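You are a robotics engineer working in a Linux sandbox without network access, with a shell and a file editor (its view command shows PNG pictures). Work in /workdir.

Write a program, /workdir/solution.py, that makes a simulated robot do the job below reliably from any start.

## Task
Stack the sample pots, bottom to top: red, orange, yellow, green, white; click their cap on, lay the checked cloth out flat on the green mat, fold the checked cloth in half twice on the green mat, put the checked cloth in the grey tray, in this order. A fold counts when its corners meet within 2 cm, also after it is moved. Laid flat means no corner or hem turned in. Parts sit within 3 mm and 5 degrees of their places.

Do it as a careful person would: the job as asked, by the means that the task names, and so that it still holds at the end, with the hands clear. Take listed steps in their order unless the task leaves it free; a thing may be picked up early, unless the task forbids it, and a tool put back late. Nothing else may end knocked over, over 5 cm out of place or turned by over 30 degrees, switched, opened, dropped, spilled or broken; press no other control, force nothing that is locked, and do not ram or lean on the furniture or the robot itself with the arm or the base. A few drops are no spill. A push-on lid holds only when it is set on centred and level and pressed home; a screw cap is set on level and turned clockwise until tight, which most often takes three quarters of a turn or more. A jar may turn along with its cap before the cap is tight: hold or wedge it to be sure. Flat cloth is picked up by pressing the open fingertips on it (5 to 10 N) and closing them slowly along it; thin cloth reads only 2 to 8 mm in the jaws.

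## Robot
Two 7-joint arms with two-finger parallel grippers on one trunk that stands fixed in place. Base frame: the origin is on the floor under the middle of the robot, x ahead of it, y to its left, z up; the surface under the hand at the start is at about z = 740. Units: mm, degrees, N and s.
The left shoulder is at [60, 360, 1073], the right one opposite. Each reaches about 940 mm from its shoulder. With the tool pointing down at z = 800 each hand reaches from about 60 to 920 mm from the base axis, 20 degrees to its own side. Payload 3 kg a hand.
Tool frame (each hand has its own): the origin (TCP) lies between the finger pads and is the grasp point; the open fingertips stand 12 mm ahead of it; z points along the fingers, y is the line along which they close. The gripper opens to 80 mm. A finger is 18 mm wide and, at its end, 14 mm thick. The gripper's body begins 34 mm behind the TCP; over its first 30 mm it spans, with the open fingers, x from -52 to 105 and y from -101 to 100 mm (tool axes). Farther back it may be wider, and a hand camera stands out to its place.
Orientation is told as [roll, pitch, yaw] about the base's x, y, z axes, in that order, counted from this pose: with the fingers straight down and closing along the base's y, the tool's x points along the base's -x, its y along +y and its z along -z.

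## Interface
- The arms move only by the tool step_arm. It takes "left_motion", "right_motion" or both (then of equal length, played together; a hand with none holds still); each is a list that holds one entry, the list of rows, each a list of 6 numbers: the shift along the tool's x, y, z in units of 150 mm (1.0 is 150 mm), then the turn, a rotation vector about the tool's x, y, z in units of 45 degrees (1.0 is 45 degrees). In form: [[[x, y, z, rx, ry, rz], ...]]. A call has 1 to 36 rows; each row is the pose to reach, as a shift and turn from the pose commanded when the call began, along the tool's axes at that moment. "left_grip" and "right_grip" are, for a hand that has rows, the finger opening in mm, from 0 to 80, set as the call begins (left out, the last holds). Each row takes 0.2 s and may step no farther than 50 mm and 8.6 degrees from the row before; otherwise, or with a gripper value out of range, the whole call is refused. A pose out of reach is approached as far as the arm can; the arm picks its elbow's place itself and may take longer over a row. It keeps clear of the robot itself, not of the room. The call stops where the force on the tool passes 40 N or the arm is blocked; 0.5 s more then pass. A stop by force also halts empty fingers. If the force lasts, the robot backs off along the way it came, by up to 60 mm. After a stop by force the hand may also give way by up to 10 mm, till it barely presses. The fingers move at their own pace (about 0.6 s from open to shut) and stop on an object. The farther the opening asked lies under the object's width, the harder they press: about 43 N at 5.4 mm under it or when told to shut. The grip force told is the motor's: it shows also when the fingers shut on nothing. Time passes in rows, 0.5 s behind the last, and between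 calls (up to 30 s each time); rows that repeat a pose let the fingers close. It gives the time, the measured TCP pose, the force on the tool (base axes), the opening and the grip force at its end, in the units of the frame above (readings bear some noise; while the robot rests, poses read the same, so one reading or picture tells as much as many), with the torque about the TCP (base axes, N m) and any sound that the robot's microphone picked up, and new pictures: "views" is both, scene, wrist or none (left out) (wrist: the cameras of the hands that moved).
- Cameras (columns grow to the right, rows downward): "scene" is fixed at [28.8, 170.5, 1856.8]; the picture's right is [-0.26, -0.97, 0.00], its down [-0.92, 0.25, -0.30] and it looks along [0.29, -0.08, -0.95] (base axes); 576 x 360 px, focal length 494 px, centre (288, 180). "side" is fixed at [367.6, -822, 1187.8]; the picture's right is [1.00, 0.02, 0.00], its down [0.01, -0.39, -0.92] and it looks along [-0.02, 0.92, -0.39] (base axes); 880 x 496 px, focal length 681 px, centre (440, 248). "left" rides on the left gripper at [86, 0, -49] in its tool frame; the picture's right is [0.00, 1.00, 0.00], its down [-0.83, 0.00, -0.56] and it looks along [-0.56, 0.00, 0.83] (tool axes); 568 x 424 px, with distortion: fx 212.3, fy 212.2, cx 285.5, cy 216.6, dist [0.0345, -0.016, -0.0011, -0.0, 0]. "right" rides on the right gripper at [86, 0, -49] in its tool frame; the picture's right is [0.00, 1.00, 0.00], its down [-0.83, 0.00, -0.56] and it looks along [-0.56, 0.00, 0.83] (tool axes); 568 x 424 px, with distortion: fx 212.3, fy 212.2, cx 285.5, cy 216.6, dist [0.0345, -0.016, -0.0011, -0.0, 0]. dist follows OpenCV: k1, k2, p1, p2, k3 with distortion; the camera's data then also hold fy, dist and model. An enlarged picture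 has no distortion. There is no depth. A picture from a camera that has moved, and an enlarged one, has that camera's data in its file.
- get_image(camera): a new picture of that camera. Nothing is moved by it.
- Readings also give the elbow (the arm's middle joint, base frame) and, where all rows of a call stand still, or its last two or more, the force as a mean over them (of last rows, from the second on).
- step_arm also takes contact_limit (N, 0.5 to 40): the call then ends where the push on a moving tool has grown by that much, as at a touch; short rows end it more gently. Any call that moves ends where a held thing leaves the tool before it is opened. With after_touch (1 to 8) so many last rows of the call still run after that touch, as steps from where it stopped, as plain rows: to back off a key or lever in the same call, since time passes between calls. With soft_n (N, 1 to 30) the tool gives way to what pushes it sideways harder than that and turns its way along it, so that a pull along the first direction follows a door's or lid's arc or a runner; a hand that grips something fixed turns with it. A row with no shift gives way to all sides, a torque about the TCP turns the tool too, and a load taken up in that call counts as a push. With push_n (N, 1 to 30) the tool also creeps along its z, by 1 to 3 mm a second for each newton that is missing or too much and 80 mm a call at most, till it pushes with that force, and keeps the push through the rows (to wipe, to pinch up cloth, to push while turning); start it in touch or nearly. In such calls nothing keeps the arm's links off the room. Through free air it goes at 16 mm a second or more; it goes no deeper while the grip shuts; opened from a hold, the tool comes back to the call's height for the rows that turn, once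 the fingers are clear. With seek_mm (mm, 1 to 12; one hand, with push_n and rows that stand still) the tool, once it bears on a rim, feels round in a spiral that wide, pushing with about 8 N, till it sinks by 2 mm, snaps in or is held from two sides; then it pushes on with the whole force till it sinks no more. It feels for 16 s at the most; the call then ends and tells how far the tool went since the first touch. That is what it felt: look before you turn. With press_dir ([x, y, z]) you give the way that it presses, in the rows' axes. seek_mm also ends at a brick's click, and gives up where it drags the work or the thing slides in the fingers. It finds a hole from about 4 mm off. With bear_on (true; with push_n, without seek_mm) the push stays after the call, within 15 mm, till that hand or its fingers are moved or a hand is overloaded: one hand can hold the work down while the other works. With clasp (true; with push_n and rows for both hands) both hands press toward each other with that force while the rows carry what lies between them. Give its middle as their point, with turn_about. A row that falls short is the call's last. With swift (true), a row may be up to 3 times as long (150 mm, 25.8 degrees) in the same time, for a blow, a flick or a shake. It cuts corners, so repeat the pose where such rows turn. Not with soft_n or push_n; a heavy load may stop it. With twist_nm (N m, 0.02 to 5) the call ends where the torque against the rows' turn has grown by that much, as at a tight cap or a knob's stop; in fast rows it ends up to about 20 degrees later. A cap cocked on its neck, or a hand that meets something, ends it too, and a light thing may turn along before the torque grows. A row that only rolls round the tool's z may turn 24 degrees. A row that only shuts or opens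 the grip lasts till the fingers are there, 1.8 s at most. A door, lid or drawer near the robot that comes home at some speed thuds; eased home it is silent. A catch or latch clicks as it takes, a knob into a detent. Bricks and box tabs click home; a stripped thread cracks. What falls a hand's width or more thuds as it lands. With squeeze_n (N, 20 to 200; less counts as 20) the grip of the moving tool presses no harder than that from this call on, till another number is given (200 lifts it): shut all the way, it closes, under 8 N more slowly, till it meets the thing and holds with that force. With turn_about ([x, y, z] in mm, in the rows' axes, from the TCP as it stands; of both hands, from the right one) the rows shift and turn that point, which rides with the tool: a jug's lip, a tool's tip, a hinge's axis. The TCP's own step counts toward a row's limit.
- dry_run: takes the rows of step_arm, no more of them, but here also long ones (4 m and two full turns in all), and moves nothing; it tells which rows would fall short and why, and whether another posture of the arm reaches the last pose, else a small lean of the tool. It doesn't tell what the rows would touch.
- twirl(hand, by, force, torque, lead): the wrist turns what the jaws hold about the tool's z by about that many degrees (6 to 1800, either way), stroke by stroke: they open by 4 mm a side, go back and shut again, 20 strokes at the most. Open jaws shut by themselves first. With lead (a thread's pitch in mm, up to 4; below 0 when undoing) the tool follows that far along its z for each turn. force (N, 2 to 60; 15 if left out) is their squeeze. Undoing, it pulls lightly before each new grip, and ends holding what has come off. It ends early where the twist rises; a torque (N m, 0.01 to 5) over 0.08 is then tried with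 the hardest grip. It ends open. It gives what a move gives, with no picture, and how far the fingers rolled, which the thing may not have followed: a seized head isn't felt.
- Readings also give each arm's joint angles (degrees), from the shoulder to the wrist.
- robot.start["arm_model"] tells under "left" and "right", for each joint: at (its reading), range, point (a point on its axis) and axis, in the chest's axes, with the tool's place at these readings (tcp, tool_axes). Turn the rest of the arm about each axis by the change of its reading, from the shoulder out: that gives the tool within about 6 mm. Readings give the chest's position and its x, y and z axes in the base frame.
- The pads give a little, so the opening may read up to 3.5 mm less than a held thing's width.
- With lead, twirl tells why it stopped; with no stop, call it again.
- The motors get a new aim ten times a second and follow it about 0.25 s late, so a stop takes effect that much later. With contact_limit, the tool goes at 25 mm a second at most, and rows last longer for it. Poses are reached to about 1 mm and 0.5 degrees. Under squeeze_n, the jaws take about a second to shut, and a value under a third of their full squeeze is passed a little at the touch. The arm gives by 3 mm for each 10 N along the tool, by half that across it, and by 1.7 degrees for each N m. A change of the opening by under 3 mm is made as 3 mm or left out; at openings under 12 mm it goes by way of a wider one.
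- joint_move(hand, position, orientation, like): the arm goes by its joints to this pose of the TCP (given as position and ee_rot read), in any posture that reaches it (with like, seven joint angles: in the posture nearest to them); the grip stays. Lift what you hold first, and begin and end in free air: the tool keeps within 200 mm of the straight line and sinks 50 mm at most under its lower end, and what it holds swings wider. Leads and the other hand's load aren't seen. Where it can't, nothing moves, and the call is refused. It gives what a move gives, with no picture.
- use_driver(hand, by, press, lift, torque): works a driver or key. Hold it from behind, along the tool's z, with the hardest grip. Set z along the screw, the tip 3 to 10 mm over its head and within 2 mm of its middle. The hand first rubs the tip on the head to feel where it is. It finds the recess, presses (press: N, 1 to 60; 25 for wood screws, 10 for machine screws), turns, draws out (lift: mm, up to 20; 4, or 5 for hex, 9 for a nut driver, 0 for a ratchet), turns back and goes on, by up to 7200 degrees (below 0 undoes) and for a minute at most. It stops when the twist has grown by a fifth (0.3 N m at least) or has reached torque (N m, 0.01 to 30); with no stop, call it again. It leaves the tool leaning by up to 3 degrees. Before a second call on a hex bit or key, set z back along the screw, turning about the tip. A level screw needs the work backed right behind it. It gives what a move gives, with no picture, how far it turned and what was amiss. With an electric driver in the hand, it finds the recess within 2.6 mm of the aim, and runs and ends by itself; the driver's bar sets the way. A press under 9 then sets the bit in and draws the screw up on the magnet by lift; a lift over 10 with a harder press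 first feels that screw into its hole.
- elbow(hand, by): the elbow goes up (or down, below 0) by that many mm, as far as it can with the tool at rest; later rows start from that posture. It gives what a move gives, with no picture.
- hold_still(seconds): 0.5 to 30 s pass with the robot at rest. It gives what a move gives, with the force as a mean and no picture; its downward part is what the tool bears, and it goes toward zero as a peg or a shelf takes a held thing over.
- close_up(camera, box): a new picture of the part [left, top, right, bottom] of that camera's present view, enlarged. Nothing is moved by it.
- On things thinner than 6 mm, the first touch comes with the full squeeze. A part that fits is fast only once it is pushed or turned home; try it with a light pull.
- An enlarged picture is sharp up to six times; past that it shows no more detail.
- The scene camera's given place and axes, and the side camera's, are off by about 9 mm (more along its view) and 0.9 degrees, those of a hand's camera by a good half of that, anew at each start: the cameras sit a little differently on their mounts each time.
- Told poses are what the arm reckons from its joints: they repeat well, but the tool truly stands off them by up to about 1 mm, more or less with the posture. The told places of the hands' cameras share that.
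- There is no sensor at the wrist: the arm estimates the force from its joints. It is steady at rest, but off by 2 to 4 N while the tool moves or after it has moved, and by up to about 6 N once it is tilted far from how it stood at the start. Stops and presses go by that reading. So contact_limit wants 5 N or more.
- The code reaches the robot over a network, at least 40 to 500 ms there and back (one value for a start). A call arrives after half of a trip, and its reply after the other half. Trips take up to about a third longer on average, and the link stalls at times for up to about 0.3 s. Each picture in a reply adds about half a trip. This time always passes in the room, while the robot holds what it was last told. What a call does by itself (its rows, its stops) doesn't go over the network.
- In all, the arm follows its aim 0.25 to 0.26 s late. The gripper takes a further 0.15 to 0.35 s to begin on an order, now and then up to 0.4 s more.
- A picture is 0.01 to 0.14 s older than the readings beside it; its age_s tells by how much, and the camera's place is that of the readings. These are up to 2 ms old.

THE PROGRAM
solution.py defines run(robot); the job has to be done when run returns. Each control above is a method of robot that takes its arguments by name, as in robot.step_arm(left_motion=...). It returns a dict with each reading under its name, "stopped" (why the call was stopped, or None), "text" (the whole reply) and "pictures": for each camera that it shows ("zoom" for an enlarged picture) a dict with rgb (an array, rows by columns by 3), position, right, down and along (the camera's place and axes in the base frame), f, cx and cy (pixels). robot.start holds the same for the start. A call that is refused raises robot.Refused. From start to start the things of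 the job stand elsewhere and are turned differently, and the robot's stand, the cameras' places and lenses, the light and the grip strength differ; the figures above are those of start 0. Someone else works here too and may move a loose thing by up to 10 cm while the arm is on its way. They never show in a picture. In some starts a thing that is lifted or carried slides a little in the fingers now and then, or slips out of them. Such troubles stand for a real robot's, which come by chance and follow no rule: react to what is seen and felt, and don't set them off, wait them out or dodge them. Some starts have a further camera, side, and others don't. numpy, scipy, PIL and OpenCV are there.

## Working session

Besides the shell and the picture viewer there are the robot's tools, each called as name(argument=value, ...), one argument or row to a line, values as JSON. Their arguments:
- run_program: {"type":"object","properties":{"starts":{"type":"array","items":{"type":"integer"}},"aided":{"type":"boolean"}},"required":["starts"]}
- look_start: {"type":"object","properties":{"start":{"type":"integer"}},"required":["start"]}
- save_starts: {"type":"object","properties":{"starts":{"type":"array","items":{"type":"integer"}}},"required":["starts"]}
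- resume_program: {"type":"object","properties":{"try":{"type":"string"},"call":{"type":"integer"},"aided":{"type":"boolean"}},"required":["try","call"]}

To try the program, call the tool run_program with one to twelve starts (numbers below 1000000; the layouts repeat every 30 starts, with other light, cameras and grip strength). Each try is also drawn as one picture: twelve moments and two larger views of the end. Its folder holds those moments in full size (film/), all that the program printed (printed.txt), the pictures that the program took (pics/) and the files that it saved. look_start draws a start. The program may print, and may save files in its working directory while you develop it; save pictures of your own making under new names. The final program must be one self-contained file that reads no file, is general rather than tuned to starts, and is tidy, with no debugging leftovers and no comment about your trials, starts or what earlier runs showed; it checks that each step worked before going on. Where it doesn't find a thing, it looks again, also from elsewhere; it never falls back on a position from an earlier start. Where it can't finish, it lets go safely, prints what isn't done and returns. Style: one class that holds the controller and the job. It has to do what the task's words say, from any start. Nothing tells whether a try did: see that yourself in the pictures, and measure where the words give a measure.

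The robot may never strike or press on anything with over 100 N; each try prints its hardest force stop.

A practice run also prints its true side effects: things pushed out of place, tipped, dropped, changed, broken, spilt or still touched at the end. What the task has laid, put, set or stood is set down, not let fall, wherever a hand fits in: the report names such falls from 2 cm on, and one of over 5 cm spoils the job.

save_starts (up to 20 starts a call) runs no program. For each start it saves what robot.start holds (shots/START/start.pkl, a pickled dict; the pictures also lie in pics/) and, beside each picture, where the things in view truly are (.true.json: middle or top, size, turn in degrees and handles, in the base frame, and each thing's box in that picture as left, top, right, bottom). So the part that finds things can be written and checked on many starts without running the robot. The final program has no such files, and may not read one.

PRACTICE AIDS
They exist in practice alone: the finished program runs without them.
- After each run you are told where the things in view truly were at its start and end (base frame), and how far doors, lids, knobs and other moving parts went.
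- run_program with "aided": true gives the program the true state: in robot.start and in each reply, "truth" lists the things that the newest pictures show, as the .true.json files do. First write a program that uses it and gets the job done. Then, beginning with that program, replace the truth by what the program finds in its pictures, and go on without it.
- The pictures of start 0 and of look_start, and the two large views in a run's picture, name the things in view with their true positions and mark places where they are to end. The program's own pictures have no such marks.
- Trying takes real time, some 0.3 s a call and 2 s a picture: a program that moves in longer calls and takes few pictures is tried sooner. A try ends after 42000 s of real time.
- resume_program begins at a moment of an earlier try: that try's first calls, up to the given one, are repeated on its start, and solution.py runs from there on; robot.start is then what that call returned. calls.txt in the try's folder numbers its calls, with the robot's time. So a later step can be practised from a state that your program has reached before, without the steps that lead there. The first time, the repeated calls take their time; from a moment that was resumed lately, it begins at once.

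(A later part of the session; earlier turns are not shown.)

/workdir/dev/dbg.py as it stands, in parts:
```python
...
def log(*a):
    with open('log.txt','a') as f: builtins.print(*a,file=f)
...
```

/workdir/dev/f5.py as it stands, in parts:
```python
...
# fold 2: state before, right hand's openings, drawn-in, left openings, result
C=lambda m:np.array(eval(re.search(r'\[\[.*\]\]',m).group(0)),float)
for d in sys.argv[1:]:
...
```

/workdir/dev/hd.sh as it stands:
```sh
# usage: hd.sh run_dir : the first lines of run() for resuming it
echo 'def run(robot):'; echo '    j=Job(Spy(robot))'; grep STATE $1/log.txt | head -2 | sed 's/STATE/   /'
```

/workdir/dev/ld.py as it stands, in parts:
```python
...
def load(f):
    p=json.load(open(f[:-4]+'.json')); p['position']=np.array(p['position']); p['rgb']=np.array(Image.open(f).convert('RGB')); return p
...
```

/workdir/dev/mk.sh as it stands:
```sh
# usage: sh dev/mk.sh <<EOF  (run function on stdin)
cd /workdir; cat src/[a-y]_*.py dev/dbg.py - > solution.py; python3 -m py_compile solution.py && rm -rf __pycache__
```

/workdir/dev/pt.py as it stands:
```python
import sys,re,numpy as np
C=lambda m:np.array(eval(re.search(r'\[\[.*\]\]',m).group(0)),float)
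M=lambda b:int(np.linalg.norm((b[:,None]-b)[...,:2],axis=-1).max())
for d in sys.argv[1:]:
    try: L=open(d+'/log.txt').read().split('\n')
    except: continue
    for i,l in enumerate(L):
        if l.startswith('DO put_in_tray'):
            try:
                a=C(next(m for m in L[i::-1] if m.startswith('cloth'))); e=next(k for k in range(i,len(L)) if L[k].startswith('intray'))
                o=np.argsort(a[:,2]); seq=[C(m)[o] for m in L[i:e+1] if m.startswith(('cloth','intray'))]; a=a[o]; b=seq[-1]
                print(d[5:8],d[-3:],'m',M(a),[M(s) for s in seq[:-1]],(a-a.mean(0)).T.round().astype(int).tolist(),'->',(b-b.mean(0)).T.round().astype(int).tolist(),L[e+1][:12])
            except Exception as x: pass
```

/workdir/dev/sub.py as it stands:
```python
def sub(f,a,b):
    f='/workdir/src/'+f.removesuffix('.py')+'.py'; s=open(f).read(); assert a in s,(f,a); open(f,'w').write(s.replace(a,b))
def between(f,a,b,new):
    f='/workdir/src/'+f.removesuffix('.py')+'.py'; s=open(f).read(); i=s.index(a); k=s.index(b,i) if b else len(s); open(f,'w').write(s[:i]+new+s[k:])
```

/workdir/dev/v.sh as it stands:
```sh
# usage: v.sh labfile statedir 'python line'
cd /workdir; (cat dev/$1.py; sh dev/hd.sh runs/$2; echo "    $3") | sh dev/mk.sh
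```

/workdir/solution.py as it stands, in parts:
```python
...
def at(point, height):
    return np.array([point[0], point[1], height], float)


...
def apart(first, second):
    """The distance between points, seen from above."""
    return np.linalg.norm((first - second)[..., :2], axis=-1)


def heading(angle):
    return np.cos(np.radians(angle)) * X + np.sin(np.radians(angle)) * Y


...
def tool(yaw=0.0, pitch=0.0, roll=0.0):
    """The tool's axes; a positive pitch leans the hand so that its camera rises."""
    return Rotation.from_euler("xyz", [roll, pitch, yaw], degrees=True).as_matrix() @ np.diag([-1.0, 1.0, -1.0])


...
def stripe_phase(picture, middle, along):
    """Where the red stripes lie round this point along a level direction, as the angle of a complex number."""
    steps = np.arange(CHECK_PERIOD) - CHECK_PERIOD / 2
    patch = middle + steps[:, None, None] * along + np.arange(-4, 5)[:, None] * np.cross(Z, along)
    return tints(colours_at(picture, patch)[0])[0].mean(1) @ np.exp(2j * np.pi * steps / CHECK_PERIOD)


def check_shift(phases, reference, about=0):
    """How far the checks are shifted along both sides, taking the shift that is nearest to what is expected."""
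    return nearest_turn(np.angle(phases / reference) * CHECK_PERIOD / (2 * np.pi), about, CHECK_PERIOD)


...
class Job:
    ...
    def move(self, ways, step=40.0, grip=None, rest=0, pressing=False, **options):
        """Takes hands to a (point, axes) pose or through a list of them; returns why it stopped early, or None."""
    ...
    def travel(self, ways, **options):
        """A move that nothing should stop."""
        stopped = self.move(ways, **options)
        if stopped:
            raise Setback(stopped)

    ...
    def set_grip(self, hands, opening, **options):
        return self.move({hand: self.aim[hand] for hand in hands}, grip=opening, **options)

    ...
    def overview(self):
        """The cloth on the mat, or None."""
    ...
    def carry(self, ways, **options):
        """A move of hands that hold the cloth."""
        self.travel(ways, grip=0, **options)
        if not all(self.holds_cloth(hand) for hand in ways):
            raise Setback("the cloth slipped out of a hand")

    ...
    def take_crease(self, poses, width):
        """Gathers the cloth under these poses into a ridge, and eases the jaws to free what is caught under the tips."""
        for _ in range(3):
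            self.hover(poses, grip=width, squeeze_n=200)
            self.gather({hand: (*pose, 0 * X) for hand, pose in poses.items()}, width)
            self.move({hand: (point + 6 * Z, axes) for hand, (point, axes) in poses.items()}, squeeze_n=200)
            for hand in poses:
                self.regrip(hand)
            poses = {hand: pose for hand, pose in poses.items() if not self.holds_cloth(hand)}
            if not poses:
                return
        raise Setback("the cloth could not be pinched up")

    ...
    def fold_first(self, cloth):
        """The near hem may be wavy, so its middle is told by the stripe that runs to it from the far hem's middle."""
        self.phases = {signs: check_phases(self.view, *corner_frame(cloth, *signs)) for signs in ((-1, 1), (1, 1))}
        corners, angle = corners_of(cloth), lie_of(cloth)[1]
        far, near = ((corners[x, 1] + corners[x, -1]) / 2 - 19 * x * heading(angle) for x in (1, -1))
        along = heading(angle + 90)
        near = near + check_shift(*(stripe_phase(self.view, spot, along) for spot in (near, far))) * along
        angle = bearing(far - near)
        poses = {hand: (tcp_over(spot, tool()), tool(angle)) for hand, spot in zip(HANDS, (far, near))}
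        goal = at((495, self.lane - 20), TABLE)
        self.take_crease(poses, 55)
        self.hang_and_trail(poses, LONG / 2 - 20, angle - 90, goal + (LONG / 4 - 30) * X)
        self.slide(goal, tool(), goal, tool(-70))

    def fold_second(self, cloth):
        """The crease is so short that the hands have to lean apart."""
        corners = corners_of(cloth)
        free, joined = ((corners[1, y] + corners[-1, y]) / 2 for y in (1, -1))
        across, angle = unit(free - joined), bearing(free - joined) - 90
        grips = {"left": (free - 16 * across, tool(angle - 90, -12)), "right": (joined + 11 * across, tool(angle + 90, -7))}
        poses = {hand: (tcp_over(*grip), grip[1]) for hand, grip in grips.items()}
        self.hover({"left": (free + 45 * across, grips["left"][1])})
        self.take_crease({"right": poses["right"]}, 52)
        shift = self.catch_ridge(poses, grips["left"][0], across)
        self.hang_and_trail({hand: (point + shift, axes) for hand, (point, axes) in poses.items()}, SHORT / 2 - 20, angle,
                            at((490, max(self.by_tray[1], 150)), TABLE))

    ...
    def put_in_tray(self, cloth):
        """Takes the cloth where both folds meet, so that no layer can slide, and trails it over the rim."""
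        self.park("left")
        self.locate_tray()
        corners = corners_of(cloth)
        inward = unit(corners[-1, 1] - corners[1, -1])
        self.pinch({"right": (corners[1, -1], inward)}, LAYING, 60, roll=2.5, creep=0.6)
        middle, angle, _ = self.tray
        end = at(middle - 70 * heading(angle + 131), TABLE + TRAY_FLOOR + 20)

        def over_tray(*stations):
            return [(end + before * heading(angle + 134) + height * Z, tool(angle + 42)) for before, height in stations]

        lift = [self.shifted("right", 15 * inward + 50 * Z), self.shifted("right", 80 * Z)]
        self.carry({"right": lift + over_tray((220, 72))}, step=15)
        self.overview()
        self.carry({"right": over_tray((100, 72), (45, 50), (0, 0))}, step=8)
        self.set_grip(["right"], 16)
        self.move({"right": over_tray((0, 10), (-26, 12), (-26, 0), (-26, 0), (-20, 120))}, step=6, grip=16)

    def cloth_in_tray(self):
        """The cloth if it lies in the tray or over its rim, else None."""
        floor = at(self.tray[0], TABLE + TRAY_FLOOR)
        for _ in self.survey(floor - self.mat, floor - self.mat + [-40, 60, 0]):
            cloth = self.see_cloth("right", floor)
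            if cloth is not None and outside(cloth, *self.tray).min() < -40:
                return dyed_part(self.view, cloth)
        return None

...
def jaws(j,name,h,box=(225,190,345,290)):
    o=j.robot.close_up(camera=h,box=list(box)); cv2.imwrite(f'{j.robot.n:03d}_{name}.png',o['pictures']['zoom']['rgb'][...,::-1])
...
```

```bash
cd /workdir && python3 dev/f5.py runs/113_* runs/121_*; python3 dev/pt.py runs/096_* runs/113_* runs/121_*; nproc
```

```text
113 182 [210 209 359 359] top759 r3.7g31 r3.7g32 r7.4g0 r3.7g31 1/3 4/5 10/10 18/14 l5.1g31 [211 212 184 182][[4,-4,-6,4],[3,3,2,-9],[-7,-5,-4,15]]top763
113 186 [209 208 363 356] top753 r4.4g20 r4.4g20 r8.6g0 r4.7g14 6/3 8/7 12/11 l7.8g7 [211 213 186 182][[2,-6,2,4],[0,-2,0,4],[-6,-4,2,8]]top757
113 188 [210 208 359 359] top753 r3.5g32 r3.5g32 r7.4g1 r3.9g28 6/4 8/5 10/8 11/10 l10.5g29 [207 430 171 397][[35,-42,-44,52],[74,-86,-76,88],[-6,0,2,3]]top773
113 188 [210 208 356 361] top759 r5.5g8 r4.3g20 r3.5g32 r7.4g0 r3.9g29 9/7 13/10 l4.7g32 
113 189 [210 210 358 359] top759 r4.2g22 r4.2g22 r8.3g0 r4.4g17 7/4 10/6 14/11 l4.8g21 [212 210 187 182][[-1,-2,-5,9],[6,4,4,-14],[-10,-7,0,17]]top768
113 192 [212 210 363 349] top757 r8.8g33 r8.5g33 r8.8g30 4/4 6/6 8/9 10/12 l4.6g5 [209 224 198 181][[-9,7,-6,8],[-3,-2,-7,12],[-7,-7,3,11]]top765
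113 193 [209 209 360 360] top753 r5.8g6 r4.2g21 r3.5g34 r7.2g0 r3.7g31 7/4 10/5 11/8 13/10 l4.5g34 [209 214 181 182][[-2,-4,-2,8],[-1,-4,4,0],[-6,-6,2,11]]top758
113 194 [206 212 357 360] top765 r5.3g4 r3.9g21 r3.5g36 r6.9g0 r3.5g35 9/5 13/8 l6.4g7 [210 211 184 182][[-1,-4,-2,8],[2,4,-4,-2],[-9,-3,-1,13]]top763
121 196 [210 210 360 360] top755 r3.8g33 r3.5g33 r7.5g1 r3.8g30 6/4 8/5 10/8 11/9 12/11 l4.6g4 [207 238 206 183][[6,-22,-6,20],[11,-14,-8,11],[-2,-2,-2,8]]top760
121 197 [208 211 367 364] top755 r5.0g6 r4.8g6 r3.4g34 7/4 12/7 16/12 l9.1g34 [212 218 204 180][[-23,10,-2,15],[-14,6,-1,10],[-2,-2,-2,5]]top758
121 199 [210 215 362 358] top759 r11.3g1 r3.2g40 r3.2g40 r6.4g1 r3.5g40 10/6 12/8 l10.4g35 [211 309 175 321][[-28,22,49,-42],[-42,54,66,-78],[-4,-4,-1,9]]top772
121 199 [208 211 365 365] top753 r5.2g9 r4.9g8 r8.7g2 r4.1g28 9/3 10/-3 11/-10 11/-11 12/-12 11/-11 12/-12 12/-12 12/-11 13/-11 FAIL
121 210 [209 210 367 355] top763 r11.2g2 r3.4g40 r3.4g40 r7.1g1 r3.6g37 11/2 13/-1 14/7 l0.0g31 6/8 1/9 3/10 4/10 5/11 8/11 5/12 FAIL
121 211 [211 209 357 361] top758 r3.9g28 r3.6g28 r3.9g25 4/3 7/5 8/8 11/11 l2.7g28 12/-9 16/-7 18/-5 19/-3 21/-2 26/0 l4.2g28 [210 245 216 181][[5,-11,-25,32],[12,-7,-15,9],[-4,-4,3,5]]top762
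121 213 [213 210 363 347] top755 r3.5g27 r3.5g27 r7.0g1 r3.5g25 5/1 5/1 5/2 5/2 6/2 6/3 6/3 6/3 6/3 6/3 FAIL
121 214 [211 210 362 359] top752 r5.4g8 r5.3g7 r3.7g26 1/8 3/10 6/14 l6.1g24 [211 211 187 182][[-7,6,0,1],[-2,2,-1,2],[-6,-6,4,8]]top756
121 215 [210 210 365 358] top752 r5.3g5 r4.9g5 r4.1g19 2/5 3/7 5/10 5/13 6/18 l11.1g22 [212 215 191 181][[3,-10,2,4],[-3,-4,2,6],[-5,-3,1,8]]top758
121 217 [211 213 368 365] top755 r3.7g4 r2.2g39 r2.2g37 7/3 11/6 15/8 l10.2g37 [212 383 227 377][[36,-49,-44,56],[72,-56,-94,78],[-6,-4,2,6]]top773
121 218 [211 210 362 361] top754 r5.1g8 r4.7g7 r3.5g25 5/5 8/9 12/13 l4.7g8 [211 215 190 184][[4,-4,-4,4],[3,3,-3,-2],[-4,-1,0,6]]top760
121 218 [211 209 360 364] top755 r4.3g21 r3.5g35 r3.5g33 4/8 9/12 l4.7g4 [213 217 201 184][[11,-10,-8,8],[4,-2,-7,6],[-4,-3,3,4]]top763
121 221 [212 210 362 360] top754 r4.8g9 r4.8g10 r3.9g24 8/3 11/4 11/6 12/6 15/10 l3.6g38 [209 221 200 187][[8,-8,-14,13],[7,-2,-5,-1],[-6,0,1,4]]top769
113 182 m 10 [10, 20] [[4, -4, -4, 4], [3, 2, 1, -6], [-6, -4, -3, 14]] -> [[2, -4, -5, 8], [8, 5, -2, -12], [-7, -4, -4, 14]] shortfall 12
113 186 m 10 [10, 11] [[2, -6, 1, 2], [0, -4, 0, 4], [-5, -4, 1, 7]] -> [[0, -6, 0, 5], [4, -4, 0, 0], [-3, -4, 0, 6]] shortfall 14
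113 189 m 14 [14, 29] [[0, -2, -4, 5], [5, 3, 2, -9], [-8, -7, -1, 17]] -> [[-3, -3, -4, 10], [10, 5, 0, -16], [-10, -5, -1, 16]] shortfall 15
113 193 m 11 [12, 12] [[-1, -3, -2, 6], [-1, -5, 3, 2], [-5, -5, 1, 8]] -> [[-3, -3, -2, 9], [2, 0, 0, -2], [-2, -4, 2, 3]] shortfall 12
113 194 m 9 [10, 13] [[0, -2, -4, 6], [1, 3, -4, 0], [-5, -4, -2, 11]] -> [[-2, -2, -4, 8], [6, 0, -4, -2], [-7, -2, -2, 10]] shortfall 12
121 214 m 13 [13, 22] [[-7, 6, 0, 0], [-2, 2, -2, 2], [-5, -5, 3, 7]] -> [[-7, 6, 0, 1], [5, 9, -2, -13], [-4, -4, 4, 4]] shortfall 23
121 215 m 16 [17, 13] [[4, -9, 3, 3], [-4, -4, 2, 6], [-4, -2, 0, 8]] -> [[-2, -6, 2, 6], [6, -5, 0, 0], [-7, 3, -1, 6]] shortfall 20
121 218 m 10 [12, 14] [[5, -3, -4, 3], [2, 2, -4, -1], [-3, -1, 0, 5]] -> [[3, -4, -5, 5], [7, 4, -5, -6], [-4, 0, 0, 5]] shortfall 16
2
```

```bash
cd /workdir && for r in 121_start196 121_start218 113_start192 113_start182; do echo == $r; awk '/DO fold_second/{f=1} f&&/^#/{print} /^cloth/{f=0}' runs/$r/log.txt | grep -E "catch_ridge|carry<hang|hang_and" | tail -9 | cut -c1-200; done
```

```text
== 121_start196
#426 864.9 catch_ridge<fold_second l[467.4 311.4 758.5] [ -0.2 -12.1 -66.9] F0.6 o4.6 g4 j3=9 
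#429 868.5 carry<hang_and_trail l[467.9 313.1 938.8] [ -0.2 -12.1 -66.9] F-1.7 o4.6 g4 j3=-4 r[534.2 157.2 938.7] [  0.1  -7.1 113. ] F-0.7 o3.8 g29 j3=45 
#430 873.2 carry<hang_and_trail l[210.5 233.5 854.8] [-45.7  -8.5 -81.1] F-1.9 o4.6 g4 j3=0 r[210.5  65.7 853.8] [45.2 -5.  85. ] F1.4 o3.8 g29 j3=62 
#432 878.6 carry<hang_and_trail l[489.9 233.6 772.7] [-27.9 -11.1 -84.4] F-3.1 o4.6 g3 j3=-4 r[490.8  65.4 772.8] [27.1 -6.2 86.6] F0.4 o3.8 g29 j3=37 
#433 880.0 hang_and_trail<fold_second l[489.8 233.6 773. ] [-27.8 -11.1 -84.4] F-3.5 o21.5 g0 j3=-4 r[490.4  65.4 772.9] [27.1 -6.2 86.6] F0.6 o21.8 g0 j3=37 
#434 882.4 hang_and_trail<fold_second l[515.8 234.4 798.4] [-27.8 -11.1 -84.4] F-2.6 o21.5 g0 j3=-5 r[515.3  65.6 798.7] [27.  -6.2 86.6] F0.4 o21.8 g0 j3=37 
#435 883.8 let_go<hang_and_trail l[515.7 233.7 798.4] [-27.8 -11.1 -84.4] F-2.7 o39.4 g0 j3=-5 r[515.1  65.5 798.5] [27.1 -6.2 86.6] F0.3 o39.7 g0 j3=37 
#436 885.1 let_go<hang_and_trail l[515.7 234.8 879.6] [-27.7 -11.  -84.4] F-1.6 o39.4 g0 j3=-5 r[515.4  65.2 880.4] [27.  -6.2 86.6] F0.5 o39.7 g0 j3=41 
#437 888.5 park<hang_and_trail r[ 476.1 -186.5 1050.6] [ 0.2  0.1 -0.1] F-0.3 o39.7 g0 j3=37 
== 121_start218
#649 1128.2 catch_ridge<fold_second l[458.9 354.  759. ] [  0.1 -12.2 -67.4] F-3.1 o4.7 g4 j3=6 
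#652 1131.0 carry<hang_and_trail l[457.1 353.7 939.4] [  0.1 -12.  -67.4] F-1.7 o4.7 g4 j3=-6 r[523.4 195.5 938.6] [ -0.1  -7.2 112.8] F-0.4 o3.5 g32 j3=43 
#653 1135.6 carry<hang_and_trail l[209.5 262.1 854.1] [-45.4  -8.5 -81.8] F-4.1 o4.7 g4 j3=-1 r[209.6  90.7 853.7] [45.3 -5.2 84.8] F-1.1 o3.5 g32 j3=60 
#655 1140.4 carry<hang_and_trail l[490.3 261.3 774.2] [-27.6 -11.  -84.8] F-3.0 o4.7 g4 j3=-2 r[489.3  90.7 772.3] [27.4 -6.3 86.8] F0.7 o3.5 g32 j3=37 
#656 1141.6 hang_and_trail<fold_second l[490.2 261.3 773.9] [-27.5 -10.5 -84.8] F-2.1 o21.4 g0 j3=-2 r[489.5  90.7 772.3] [27.4 -6.3 86.8] F0.7 o21.4 g0 j3=37 
#657 1143.8 hang_and_trail<fold_second l[515.  261.3 798.9] [-27.5 -10.5 -84.8] F-2.5 o21.4 g0 j3=-4 r[514.5  90.6 796.9] [27.4 -6.3 86.8] F-1.0 o21.4 g0 j3=37 
#658 1144.9 let_go<hang_and_trail l[515.1 261.5 798.9] [-27.5 -10.5 -84.8] F-2.9 o39.4 g0 j3=-4 r[514.6  90.7 797.1] [27.4 -6.3 86.8] F-1.2 o39.4 g0 j3=37 
#659 1146.2 let_go<hang_and_trail l[514.3 261.5 880.9] [-27.2 -10.8 -84.8] F-2.6 o39.4 g0 j3=-4 r[515.3  90.3 878.9] [27.3 -6.3 86.8] F-0.6 o39.4 g0 j3=40 
#660 1149.4 park<hang_and_trail r[ 475.8 -140.  1048.5] [ 0.2 -0.1  0. ] F0.7 o39.4 g0 j3=37 
== 113_start192
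#432 783.1 catch_ridge<fold_second l[465.6 314.  758.8] [  0.  -12.2 -64. ] F1.3 o4.6 g5 j3=6 
#435 786.4 carry<hang_and_trail l[464.6 313.8 939.4] [  0.1 -12.1 -64. ] F-1.0 o4.6 g5 j3=-6 r[539.2 158.2 938.1] [  0.1  -7.2 116.2] F-0.6 o8.6 g30 j3=44 
#436 791.0 carry<hang_and_trail l[209.4 236.8 853.7] [-45.5  -8.5 -81.6] F0.2 o4.6 g5 j3=-3 r[209.1  64.  853.3] [45.1 -5.1 85.2] F1.7 o3.5 g33 j3=61 
#438 796.3 carry<hang_and_trail l[489.8 235.7 773.7] [-27.2 -10.7 -84.7] F1.4 o4.6 g5 j3=-6 r[489.5  64.4 771.6] [27.2 -6.5 86.8] F-0.2 o3.5 g33 j3=36 
#439 797.6 hang_and_trail<fold_second l[489.9 235.9 773.9] [-27.2 -10.7 -84.7] F1.4 o22.6 g0 j3=-6 r[489.5  64.3 771.7] [27.1 -6.4 86.9] F-0.5 o21.5 g0 j3=36 
#440 799.9 hang_and_trail<fold_second l[515.1 235.6 798.9] [-27.2 -10.7 -84.7] F-0.9 o22.6 g0 j3=-7 r[514.7  64.6 797.3] [27.1 -6.4 86.9] F0.1 o21.5 g0 j3=37 
#441 801.2 let_go<hang_and_trail l[514.8 235.7 798.7] [-27.2 -10.7 -84.7] F-1.0 o40.6 g0 j3=-7 r[514.6  64.6 797.2] [27.1 -6.4 86.9] F0.3 o39.5 g0 j3=37 
#442 802.5 let_go<hang_and_trail l[514.9 236.  880.5] [-27.1 -10.6 -84.7] F-0.7 o40.6 g0 j3=-7 r[514.5  63.1 878.1] [27.1 -6.4 86.8] F0.4 o39.5 g0 j3=40 
#443 805.7 park<hang_and_trail r[ 478.1 -187.9 1050.7] [ 0.1  0.1 -0.2] F-0.1 o39.5 g0 j3=36 
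== 113_start182
#348 613.0 catch_ridge<fold_second l[462.4 317.3 759. ] [ -0.1 -11.7 -66.5] F-0.5 o5.1 g31 j3=8 
#351 615.8 carry<hang_and_trail l[465.6 318.2 940.2] [ -0.2 -11.7 -66.4] F-1.5 o5.1 g31 j3=-5 r[532.4 160.4 938.9] [  0.   -7.2 113.1] F-1.1 o3.7 g31 j3=45 
#352 620.4 carry<hang_and_trail l[210.2 235.1 854.9] [-45.6  -8.2 -81.2] F-0.9 o4.8 g31 j3=-1 r[209.9  64.9 854.3] [45.1 -4.9 84.9] F-0.9 o3.7 g30 j3=62 
#354 625.5 carry<hang_and_trail l[490.  237.5 773.3] [-27.8 -10.3 -84.1] F-3.3 o4.8 g31 j3=-5 r[489.6  64.9 772.5] [27.2 -6.4 86.8] F-1.4 o3.7 g31 j3=38 
#355 626.7 hang_and_trail<fold_second l[489.8 236.1 773.9] [-27.7 -10.3 -84.1] F-2.9 o21.9 g0 j3=-5 r[489.3  64.7 772.5] [27.2 -6.5 86.8] F-0.9 o21.6 g0 j3=38 
#356 628.9 hang_and_trail<fold_second l[515. 234. 799.] [-27.4 -10.8 -84.5] F-1.1 o21.9 g0 j3=-5 r[515.   64.6 798. ] [27.1 -6.5 86.7] F-3.3 o21.6 g0 j3=38 
#357 630.0 let_go<hang_and_trail l[514.9 234.  799.1] [-27.4 -10.8 -84.5] F-1.1 o39.8 g0 j3=-5 r[514.8  64.6 797.9] [27.1 -6.5 86.8] F-3.6 o39.6 g0 j3=38 
#358 631.2 let_go<hang_and_trail l[515.  233.9 880. ] [-27.3 -10.8 -84.5] F-2.9 o39.8 g0 j3=-6 r[515.5  64.2 880.1] [27.1 -6.5 86.7] F-2.6 o39.6 g0 j3=41 
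#359 634.4 park<hang_and_trail r[ 475.2 -188.2 1049.4] [ 0.4  0.  -0.3] F-0.6 o39.6 g0 j3=37 
```

```bash
cd /workdir && cat dev/flow.py; ls runs/121_start196/*.png runs/113_start182/*.png | head -30; python3 dev/flow.py 300 runs/121_start196/427_l.png runs/121_start196/431_hang.png runs/121_start218/650_l.png runs/121_start218/654_hang.png runs/113_start192/433_l.png runs/113_start192/437_hang.png runs/113_start182/349_l.png runs/113_start182/353_hang.png
```

```text
import sys,cv2,numpy as np
H,W=int(sys.argv[1]),1300; rows=[[]]
for f in sys.argv[2:]:
    im=cv2.imread(f); s=H/im.shape[0]; im=cv2.resize(im,(int(im.shape[1]*s),H),interpolation=cv2.INTER_AREA)
    im=(255*np.clip(im/np.percentile(im,99.5),0,1)**.6).astype(np.uint8); cv2.putText(im,f[5:8]+' '+f[14:-4],(2,12),0,.45,(0,255,255))
    if sum(i.shape[1] for i in rows[-1])+im.shape[1]>W: rows.append([])
    rows[-1].append(im)
rows=[np.hstack(r) for r in rows]; W=max(r.shape[1] for r in rows)
cv2.imwrite('/workdir/pics/m.png',np.vstack([np.pad(r,((0,0),(0,W-r.shape[1]),(0,0))) for r in rows]))
runs/113_start182/300_pinched.png
runs/113_start182/303_hang.png
runs/113_start182/336_r.png
runs/113_start182/349_l.png
runs/113_start182/350_pinched.png
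runs/113_start182/353_hang.png
runs/113_start182/film.png
runs/121_start196/376_pinched.png
runs/121_start196/379_hang.png
runs/121_start196/412_r.png
runs/121_start196/427_l.png
runs/121_start196/428_pinched.png
runs/121_start196/431_hang.png
runs/121_start196/film.png
```

View /workdir/pics/m.png

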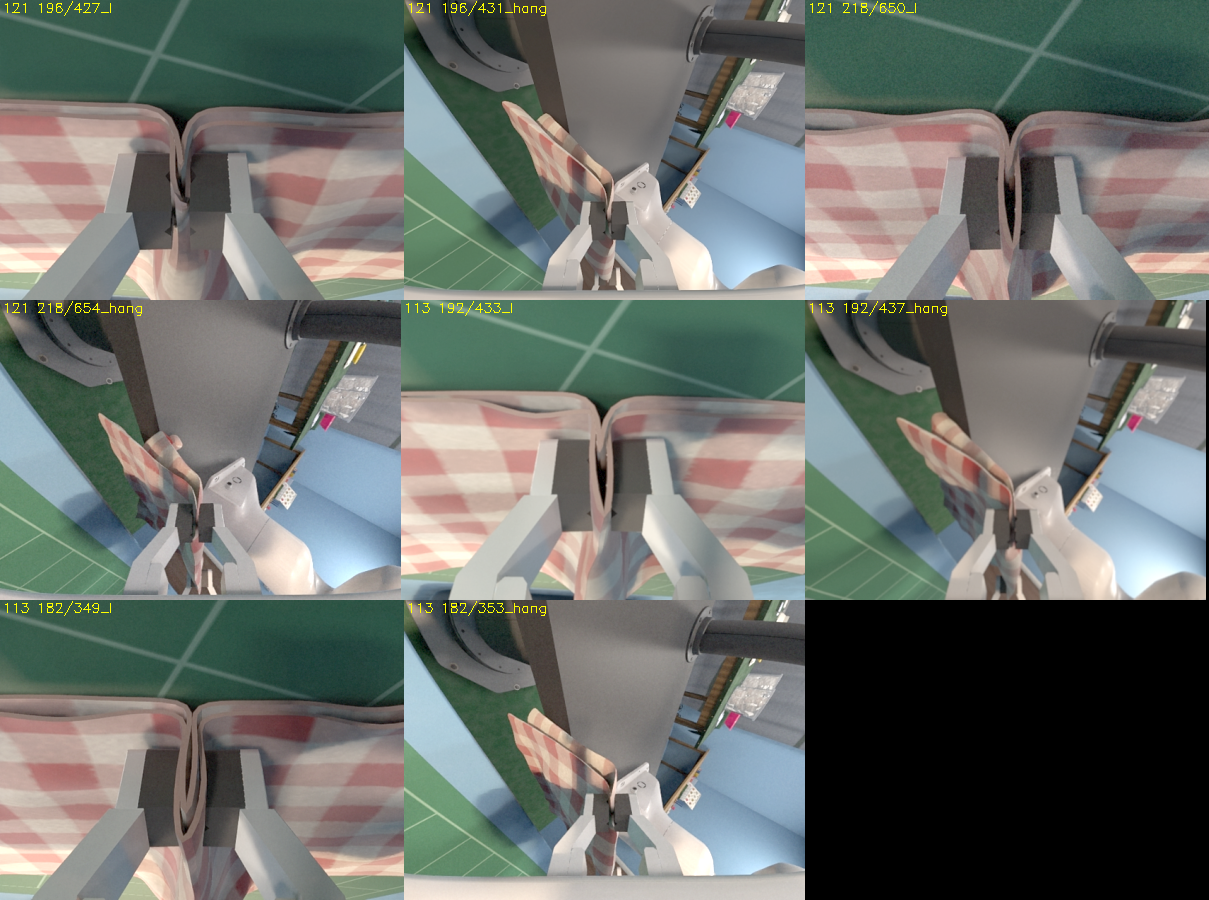

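```bash
cd /workdir && cat > dev/cr.py <<'EOF'
import sys,re,glob,pickle,cv2,numpy as np
# last picture before the left hand closes, and the one after, for each second fold
C=lambda m:np.array(eval(re.search(r'\[\[.*\]\]',m).group(0)),float)
T=[]
for d in sys.argv[1:]:
    L=open(d+'/log.txt').read().split('\n')
    for f in sorted(glob.glob(d+'/*_l.png')):
        n=int(f.split('/')[-1].split('_')[0])
        pk=max((p for p in glob.glob(d+'/*_catch_ridge.pkl') if int(p.split('/')[-1].split('_')[0])<n),key=lambda p:int(p.split('/')[-1].split('_')[0]))
        im=pickle.load(open(pk,'rb'))[0]['rgb'][235:375,195:375,::-1]
        im=cv2.resize(im,(324,252),interpolation=cv2.INTER_CUBIC)
        b=cv2.imread(f); h,w=b.shape[:2]; b=cv2.resize(b[int(h*35/180):int(h*175/180),int(w*90/240):int(w*150/240)],(108,252),interpolation=cv2.INTER_AREA)
        im=np.hstack([im,b]); im=(255*np.clip(im/np.percentile(im,99.5),0,1)**.8).astype(np.uint8)
        i=next(i for i,l in enumerate(L) if l.startswith('#') and int(l.split()[0][1:])>n)
        try: c=C(next(m for m in L[i:] if m.startswith('cloth'))); m=int(np.linalg.norm((c[:,None]-c)[...,:2],axis=-1).max())
        except Exception: m=-1
        cv2.putText(im,f'{d[-3:]}:{n} m{m}',(2,16),0,.6,(0,255,255)); T.append(im)
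while len(T)%3: T.append(T[0]*0)
cv2.imwrite('pics/m.png',np.vstack([np.hstack(T[i:i+3]) for i in range(0,len(T),3)]))
EOF
python3 dev/cr.py runs/113_start18[2689] runs/113_start19[234] runs/121_start19[67] runs/121_start21[458] runs/121_start221
```

```text
(no output)
```

View /workdir/pics/m.png

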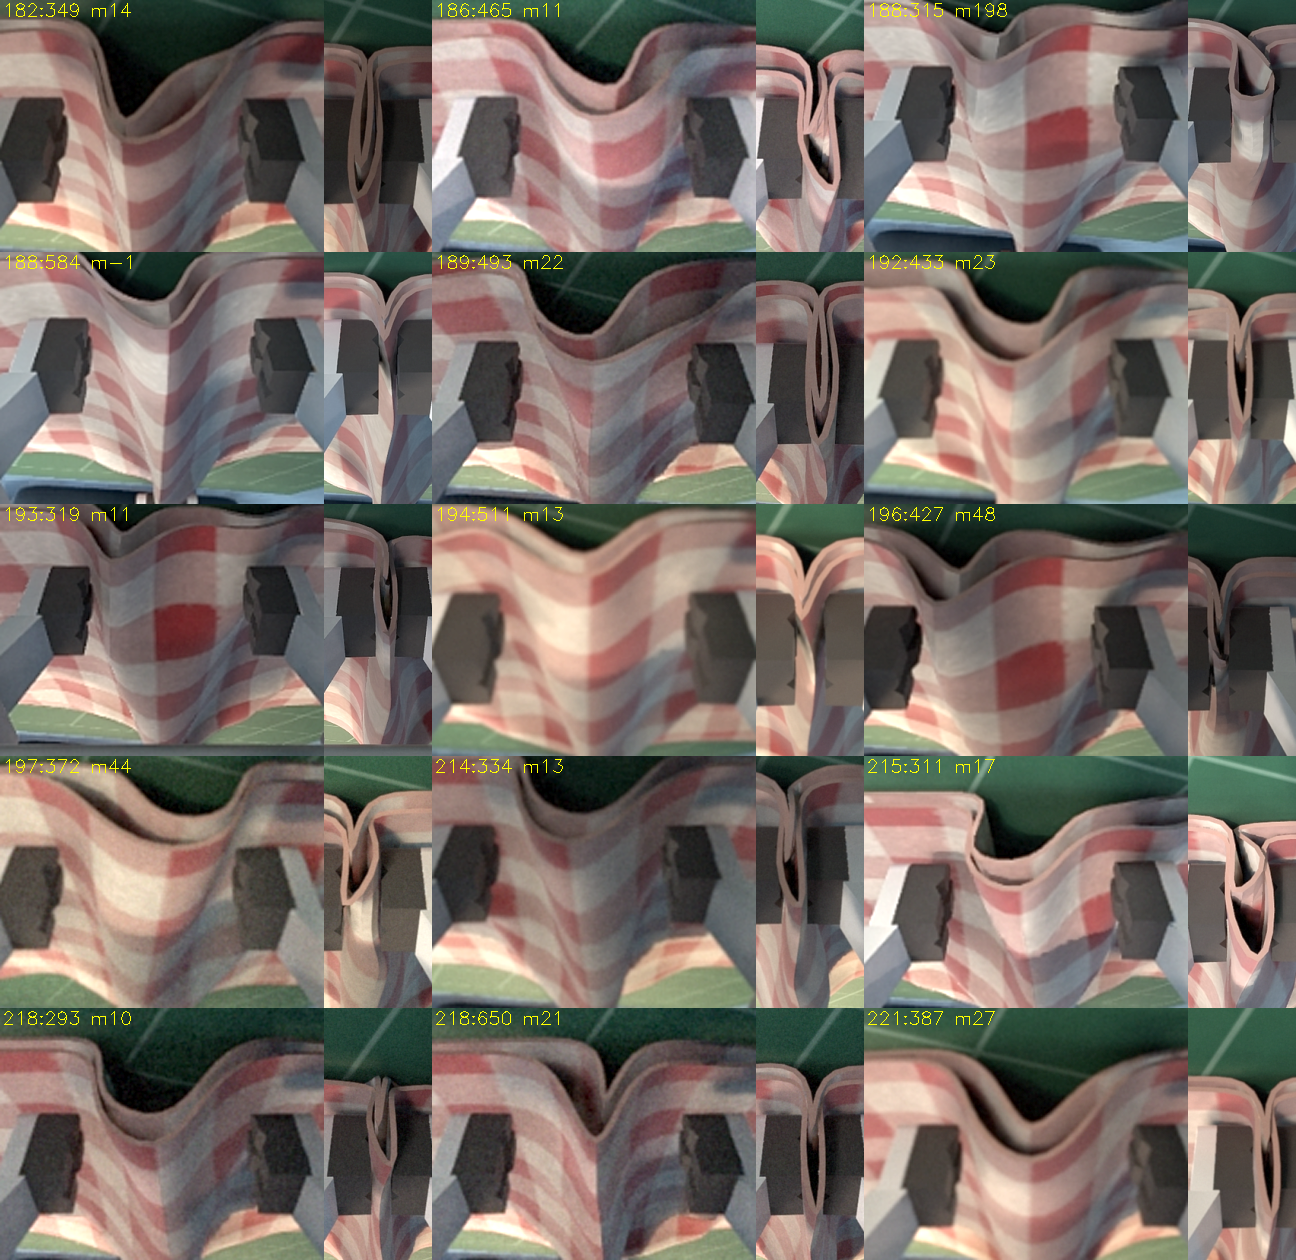

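```bash
cd /workdir && cp -r src src_139 && python3 - <<'EOF'
exec(open('dev/sub.py').read())
sub('d_cloth','''def check_shift(''','''def stripe_border(picture, middle, along):
    """The nearest point on a border between stripes along a level direction; the cloth's middle lines are such."""
    return middle + along * check_shift(stripe_phase(picture, middle + 2 * Z, along) ** 2, -1) / 2


def check_shift(''')
sub('h_fold','''        along = heading(angle + 90)
        near = near +''','''        along = heading(angle + 90)
        far = stripe_border(self.view, far, along)
        near = near +''')
sub('h_fold','self.take_crease(poses, 55)','self.take_crease(poses, 42)')
sub('h_fold','''        grips = {"left": (free - 16 * across, tool(angle - 90, -12)), "right": (joined + 11 * across, tool(angle + 90, -7))}
''','''        free, joined = (stripe_border(self.view, spot, heading(angle)) for spot in (free - 16 * across, joined + 18 * across))
        grips = {"left": (free, tool(angle - 90, -12)), "right": (joined - 7 * across, tool(angle + 90, -7))}
''')
sub('h_fold','(free + 45 * across, grips','(free + 60 * across, grips')
sub('h_fold','poses["right"]}, 52)','poses["right"]}, 46)')
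sub('h_fold','''width)
            self.move({hand: (point + 6 * Z''','''width)
            self.set_grip(poses, 0, rest=3, pressing=True)
            self.move({hand: (point + 6 * Z''')
between('h_fold','        self.carry({"right": lift + over_tray','    def cloth_in_tray','''        self.carry({"right": lift + over_tray((220, 80), (110, 125))}, step=15)
        self.carry({"right": over_tray((40, 125), (10, 70), (-4, 0))}, step=10)
        self.set_grip(["right"], 34)
        self.move({"right": over_tray((0, 10), (-18, 12), (-18, 120))}, step=10, grip=34)

''')
EOF
cat > dev/lab_u.py <<'EOF'
peek=lambda *a:0
def corners(j): return np.array(j.robot.truth['checked cloth']['own_corners'],float)
def look(j,name):
    q=corners(j)[j.o]; log('peek',name,(q[1:]-q[0]).T.round().astype(int).tolist(),'m',int(apart(q[:,None],q).max()),(q.mean(0)-j.tray[0]).round())
def put3(j):
    j.folds=2; cloth=j.overview(); j.o=np.argsort(corners(j)[:,2]); look(j,'before')
    j.put_in_tray(cloth); j.cloth_in_tray(); cv2.imwrite(f'{j.robot.n:03d}_end.png',j.view['rgb'][...,::-1]); look(j,'end')
    c=at(corners(j).mean(0),750)
    for yaw in (-45,0,45):
        A=tool(yaw,20); j.travel({'right':(c+130*Z-70*A[:,0],A)}); jaws(j,f'c{yaw}','right',(185,40,385,200))
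EOF
sh dev/v.sh lab_u 121_start218 'put3(j)'; tail -4 solution.py | cut -c1-200
```

```text
    j=Job(Spy(robot))
    j.mat=np.array([495.35, 342.29, 740.0]); j.mount={h:np.array(v) for h,v in {'left': [0.192, -3.202, -2.282, 0.058, -0.139, 0.184], 'right': [4.26, -0.905, -3.275, 0.158, -0.075, 0.249]}.items()}
    j.tray=(np.array([571.3, -93.7, 770.0]),0,TRAY)
    put3(j)
```

resume_program(
  try="121_start218",
  call=319,
  aided=true,
)

```text
start 218: the program ran to its end; ended at 599 s after 37 calls; force stops 0; side effects: none; picture: runs/140_start218/film.png
truly, at the start (base frame, mm): red sample pot middle [397.0, 17.0, 760.0], turned -23.0 degrees; orange sample pot middle [322.0, -185.0, 760.0], turned -80.0 degrees; yellow sample pot middle [404.0, -174.0, 760.0], turned 61.0 degrees; green sample pot middle [391.0, -77.0, 760.0], turned -114.0 degrees; white sample pot middle [302.0, 39.0, 760.0], turned -103.0 degrees; black pot cap middle [299.0, -55.0, 748.0], turned -153.0 degrees; checked cloth middle [486.0, 278.0, 764.0], its own corners [[459.0, 250.0, 741.0], [525.0, 181.0, 741.0], [432.0, 258.0, 772.0], [423.0, 429.0, 741.0]], 17% lying open; green mat top [498.0, 345.0, 740.0], turned -90.0 degrees; grey tray top [573.0, -95.0, 744.0], turned -90.0 degrees; grey tray middle [573.0, -95.0, 755.0], turned -90.0 degrees
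truly, at the end (base frame, mm): red sample pot middle [752.0, -167.0, 760.0], turned -73.0 degrees; orange sample pot middle [752.0, -168.0, 794.0], turned -130.0 degrees; yellow sample pot middle [752.0, -168.0, 828.0], turned 11.0 degrees; green sample pot middle [752.0, -168.0, 862.0], turned -164.0 degrees; white sample pot middle [752.0, -168.0, 896.0], turned -151.0 degrees; black pot cap middle [752.0, -168.0, 919.0], turned 141.0 degrees; checked cloth middle [570.0, -93.0, 752.0], its own corners [[463.0, -36.0, 765.0], [463.0, -45.0, 764.0], [466.0, -34.0, 763.0], [465.0, -30.0, 745.0]], 21% lying open; green mat top [498.0, 345.0, 740.0], turned -90.0 degrees; grey tray top [573.0, -95.0, 744.0], turned -90.0 degrees; grey tray middle [573.0, -95.0, 755.0], turned -90.0 degrees; yellow t-shirt middle [391.0, 795.0, 770.0], its own corners (two of the hem, then the upper outer ends) [[314.0, 816.0, 742.0], [380.0, 766.0, 744.0], [379.0, 709.0, 741.0], [336.0, 884.0, 741.0]], the middle of its top edge [490.0, 770.0, 749.0], 17% lying open
```

```bash
cd /workdir; d=$(ls -d runs/* | tail -1); grep -E "peek|intray|SETB" $d/log.txt; python3 dev/flow.py 480 $d/0*.png
```

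```text
peek before [[-8, -9, -2], [0, -6, -3], [2, 3, 8]] m 10 [-255.  375.  -26.]
intray 0.179 [209 225 204 111] 0.756 [17, 15, 10] [[463, -36, 765], [463, -45, 764], [466, -34, 763], [465, -30, 745]] 0.21 top782 d[4, 9, 11, 18, 20, 24]
peek end [[-2, -2, 1], [-6, -15, -4], [20, 19, 18]] m 15 [-107.   59.  -11.]
```

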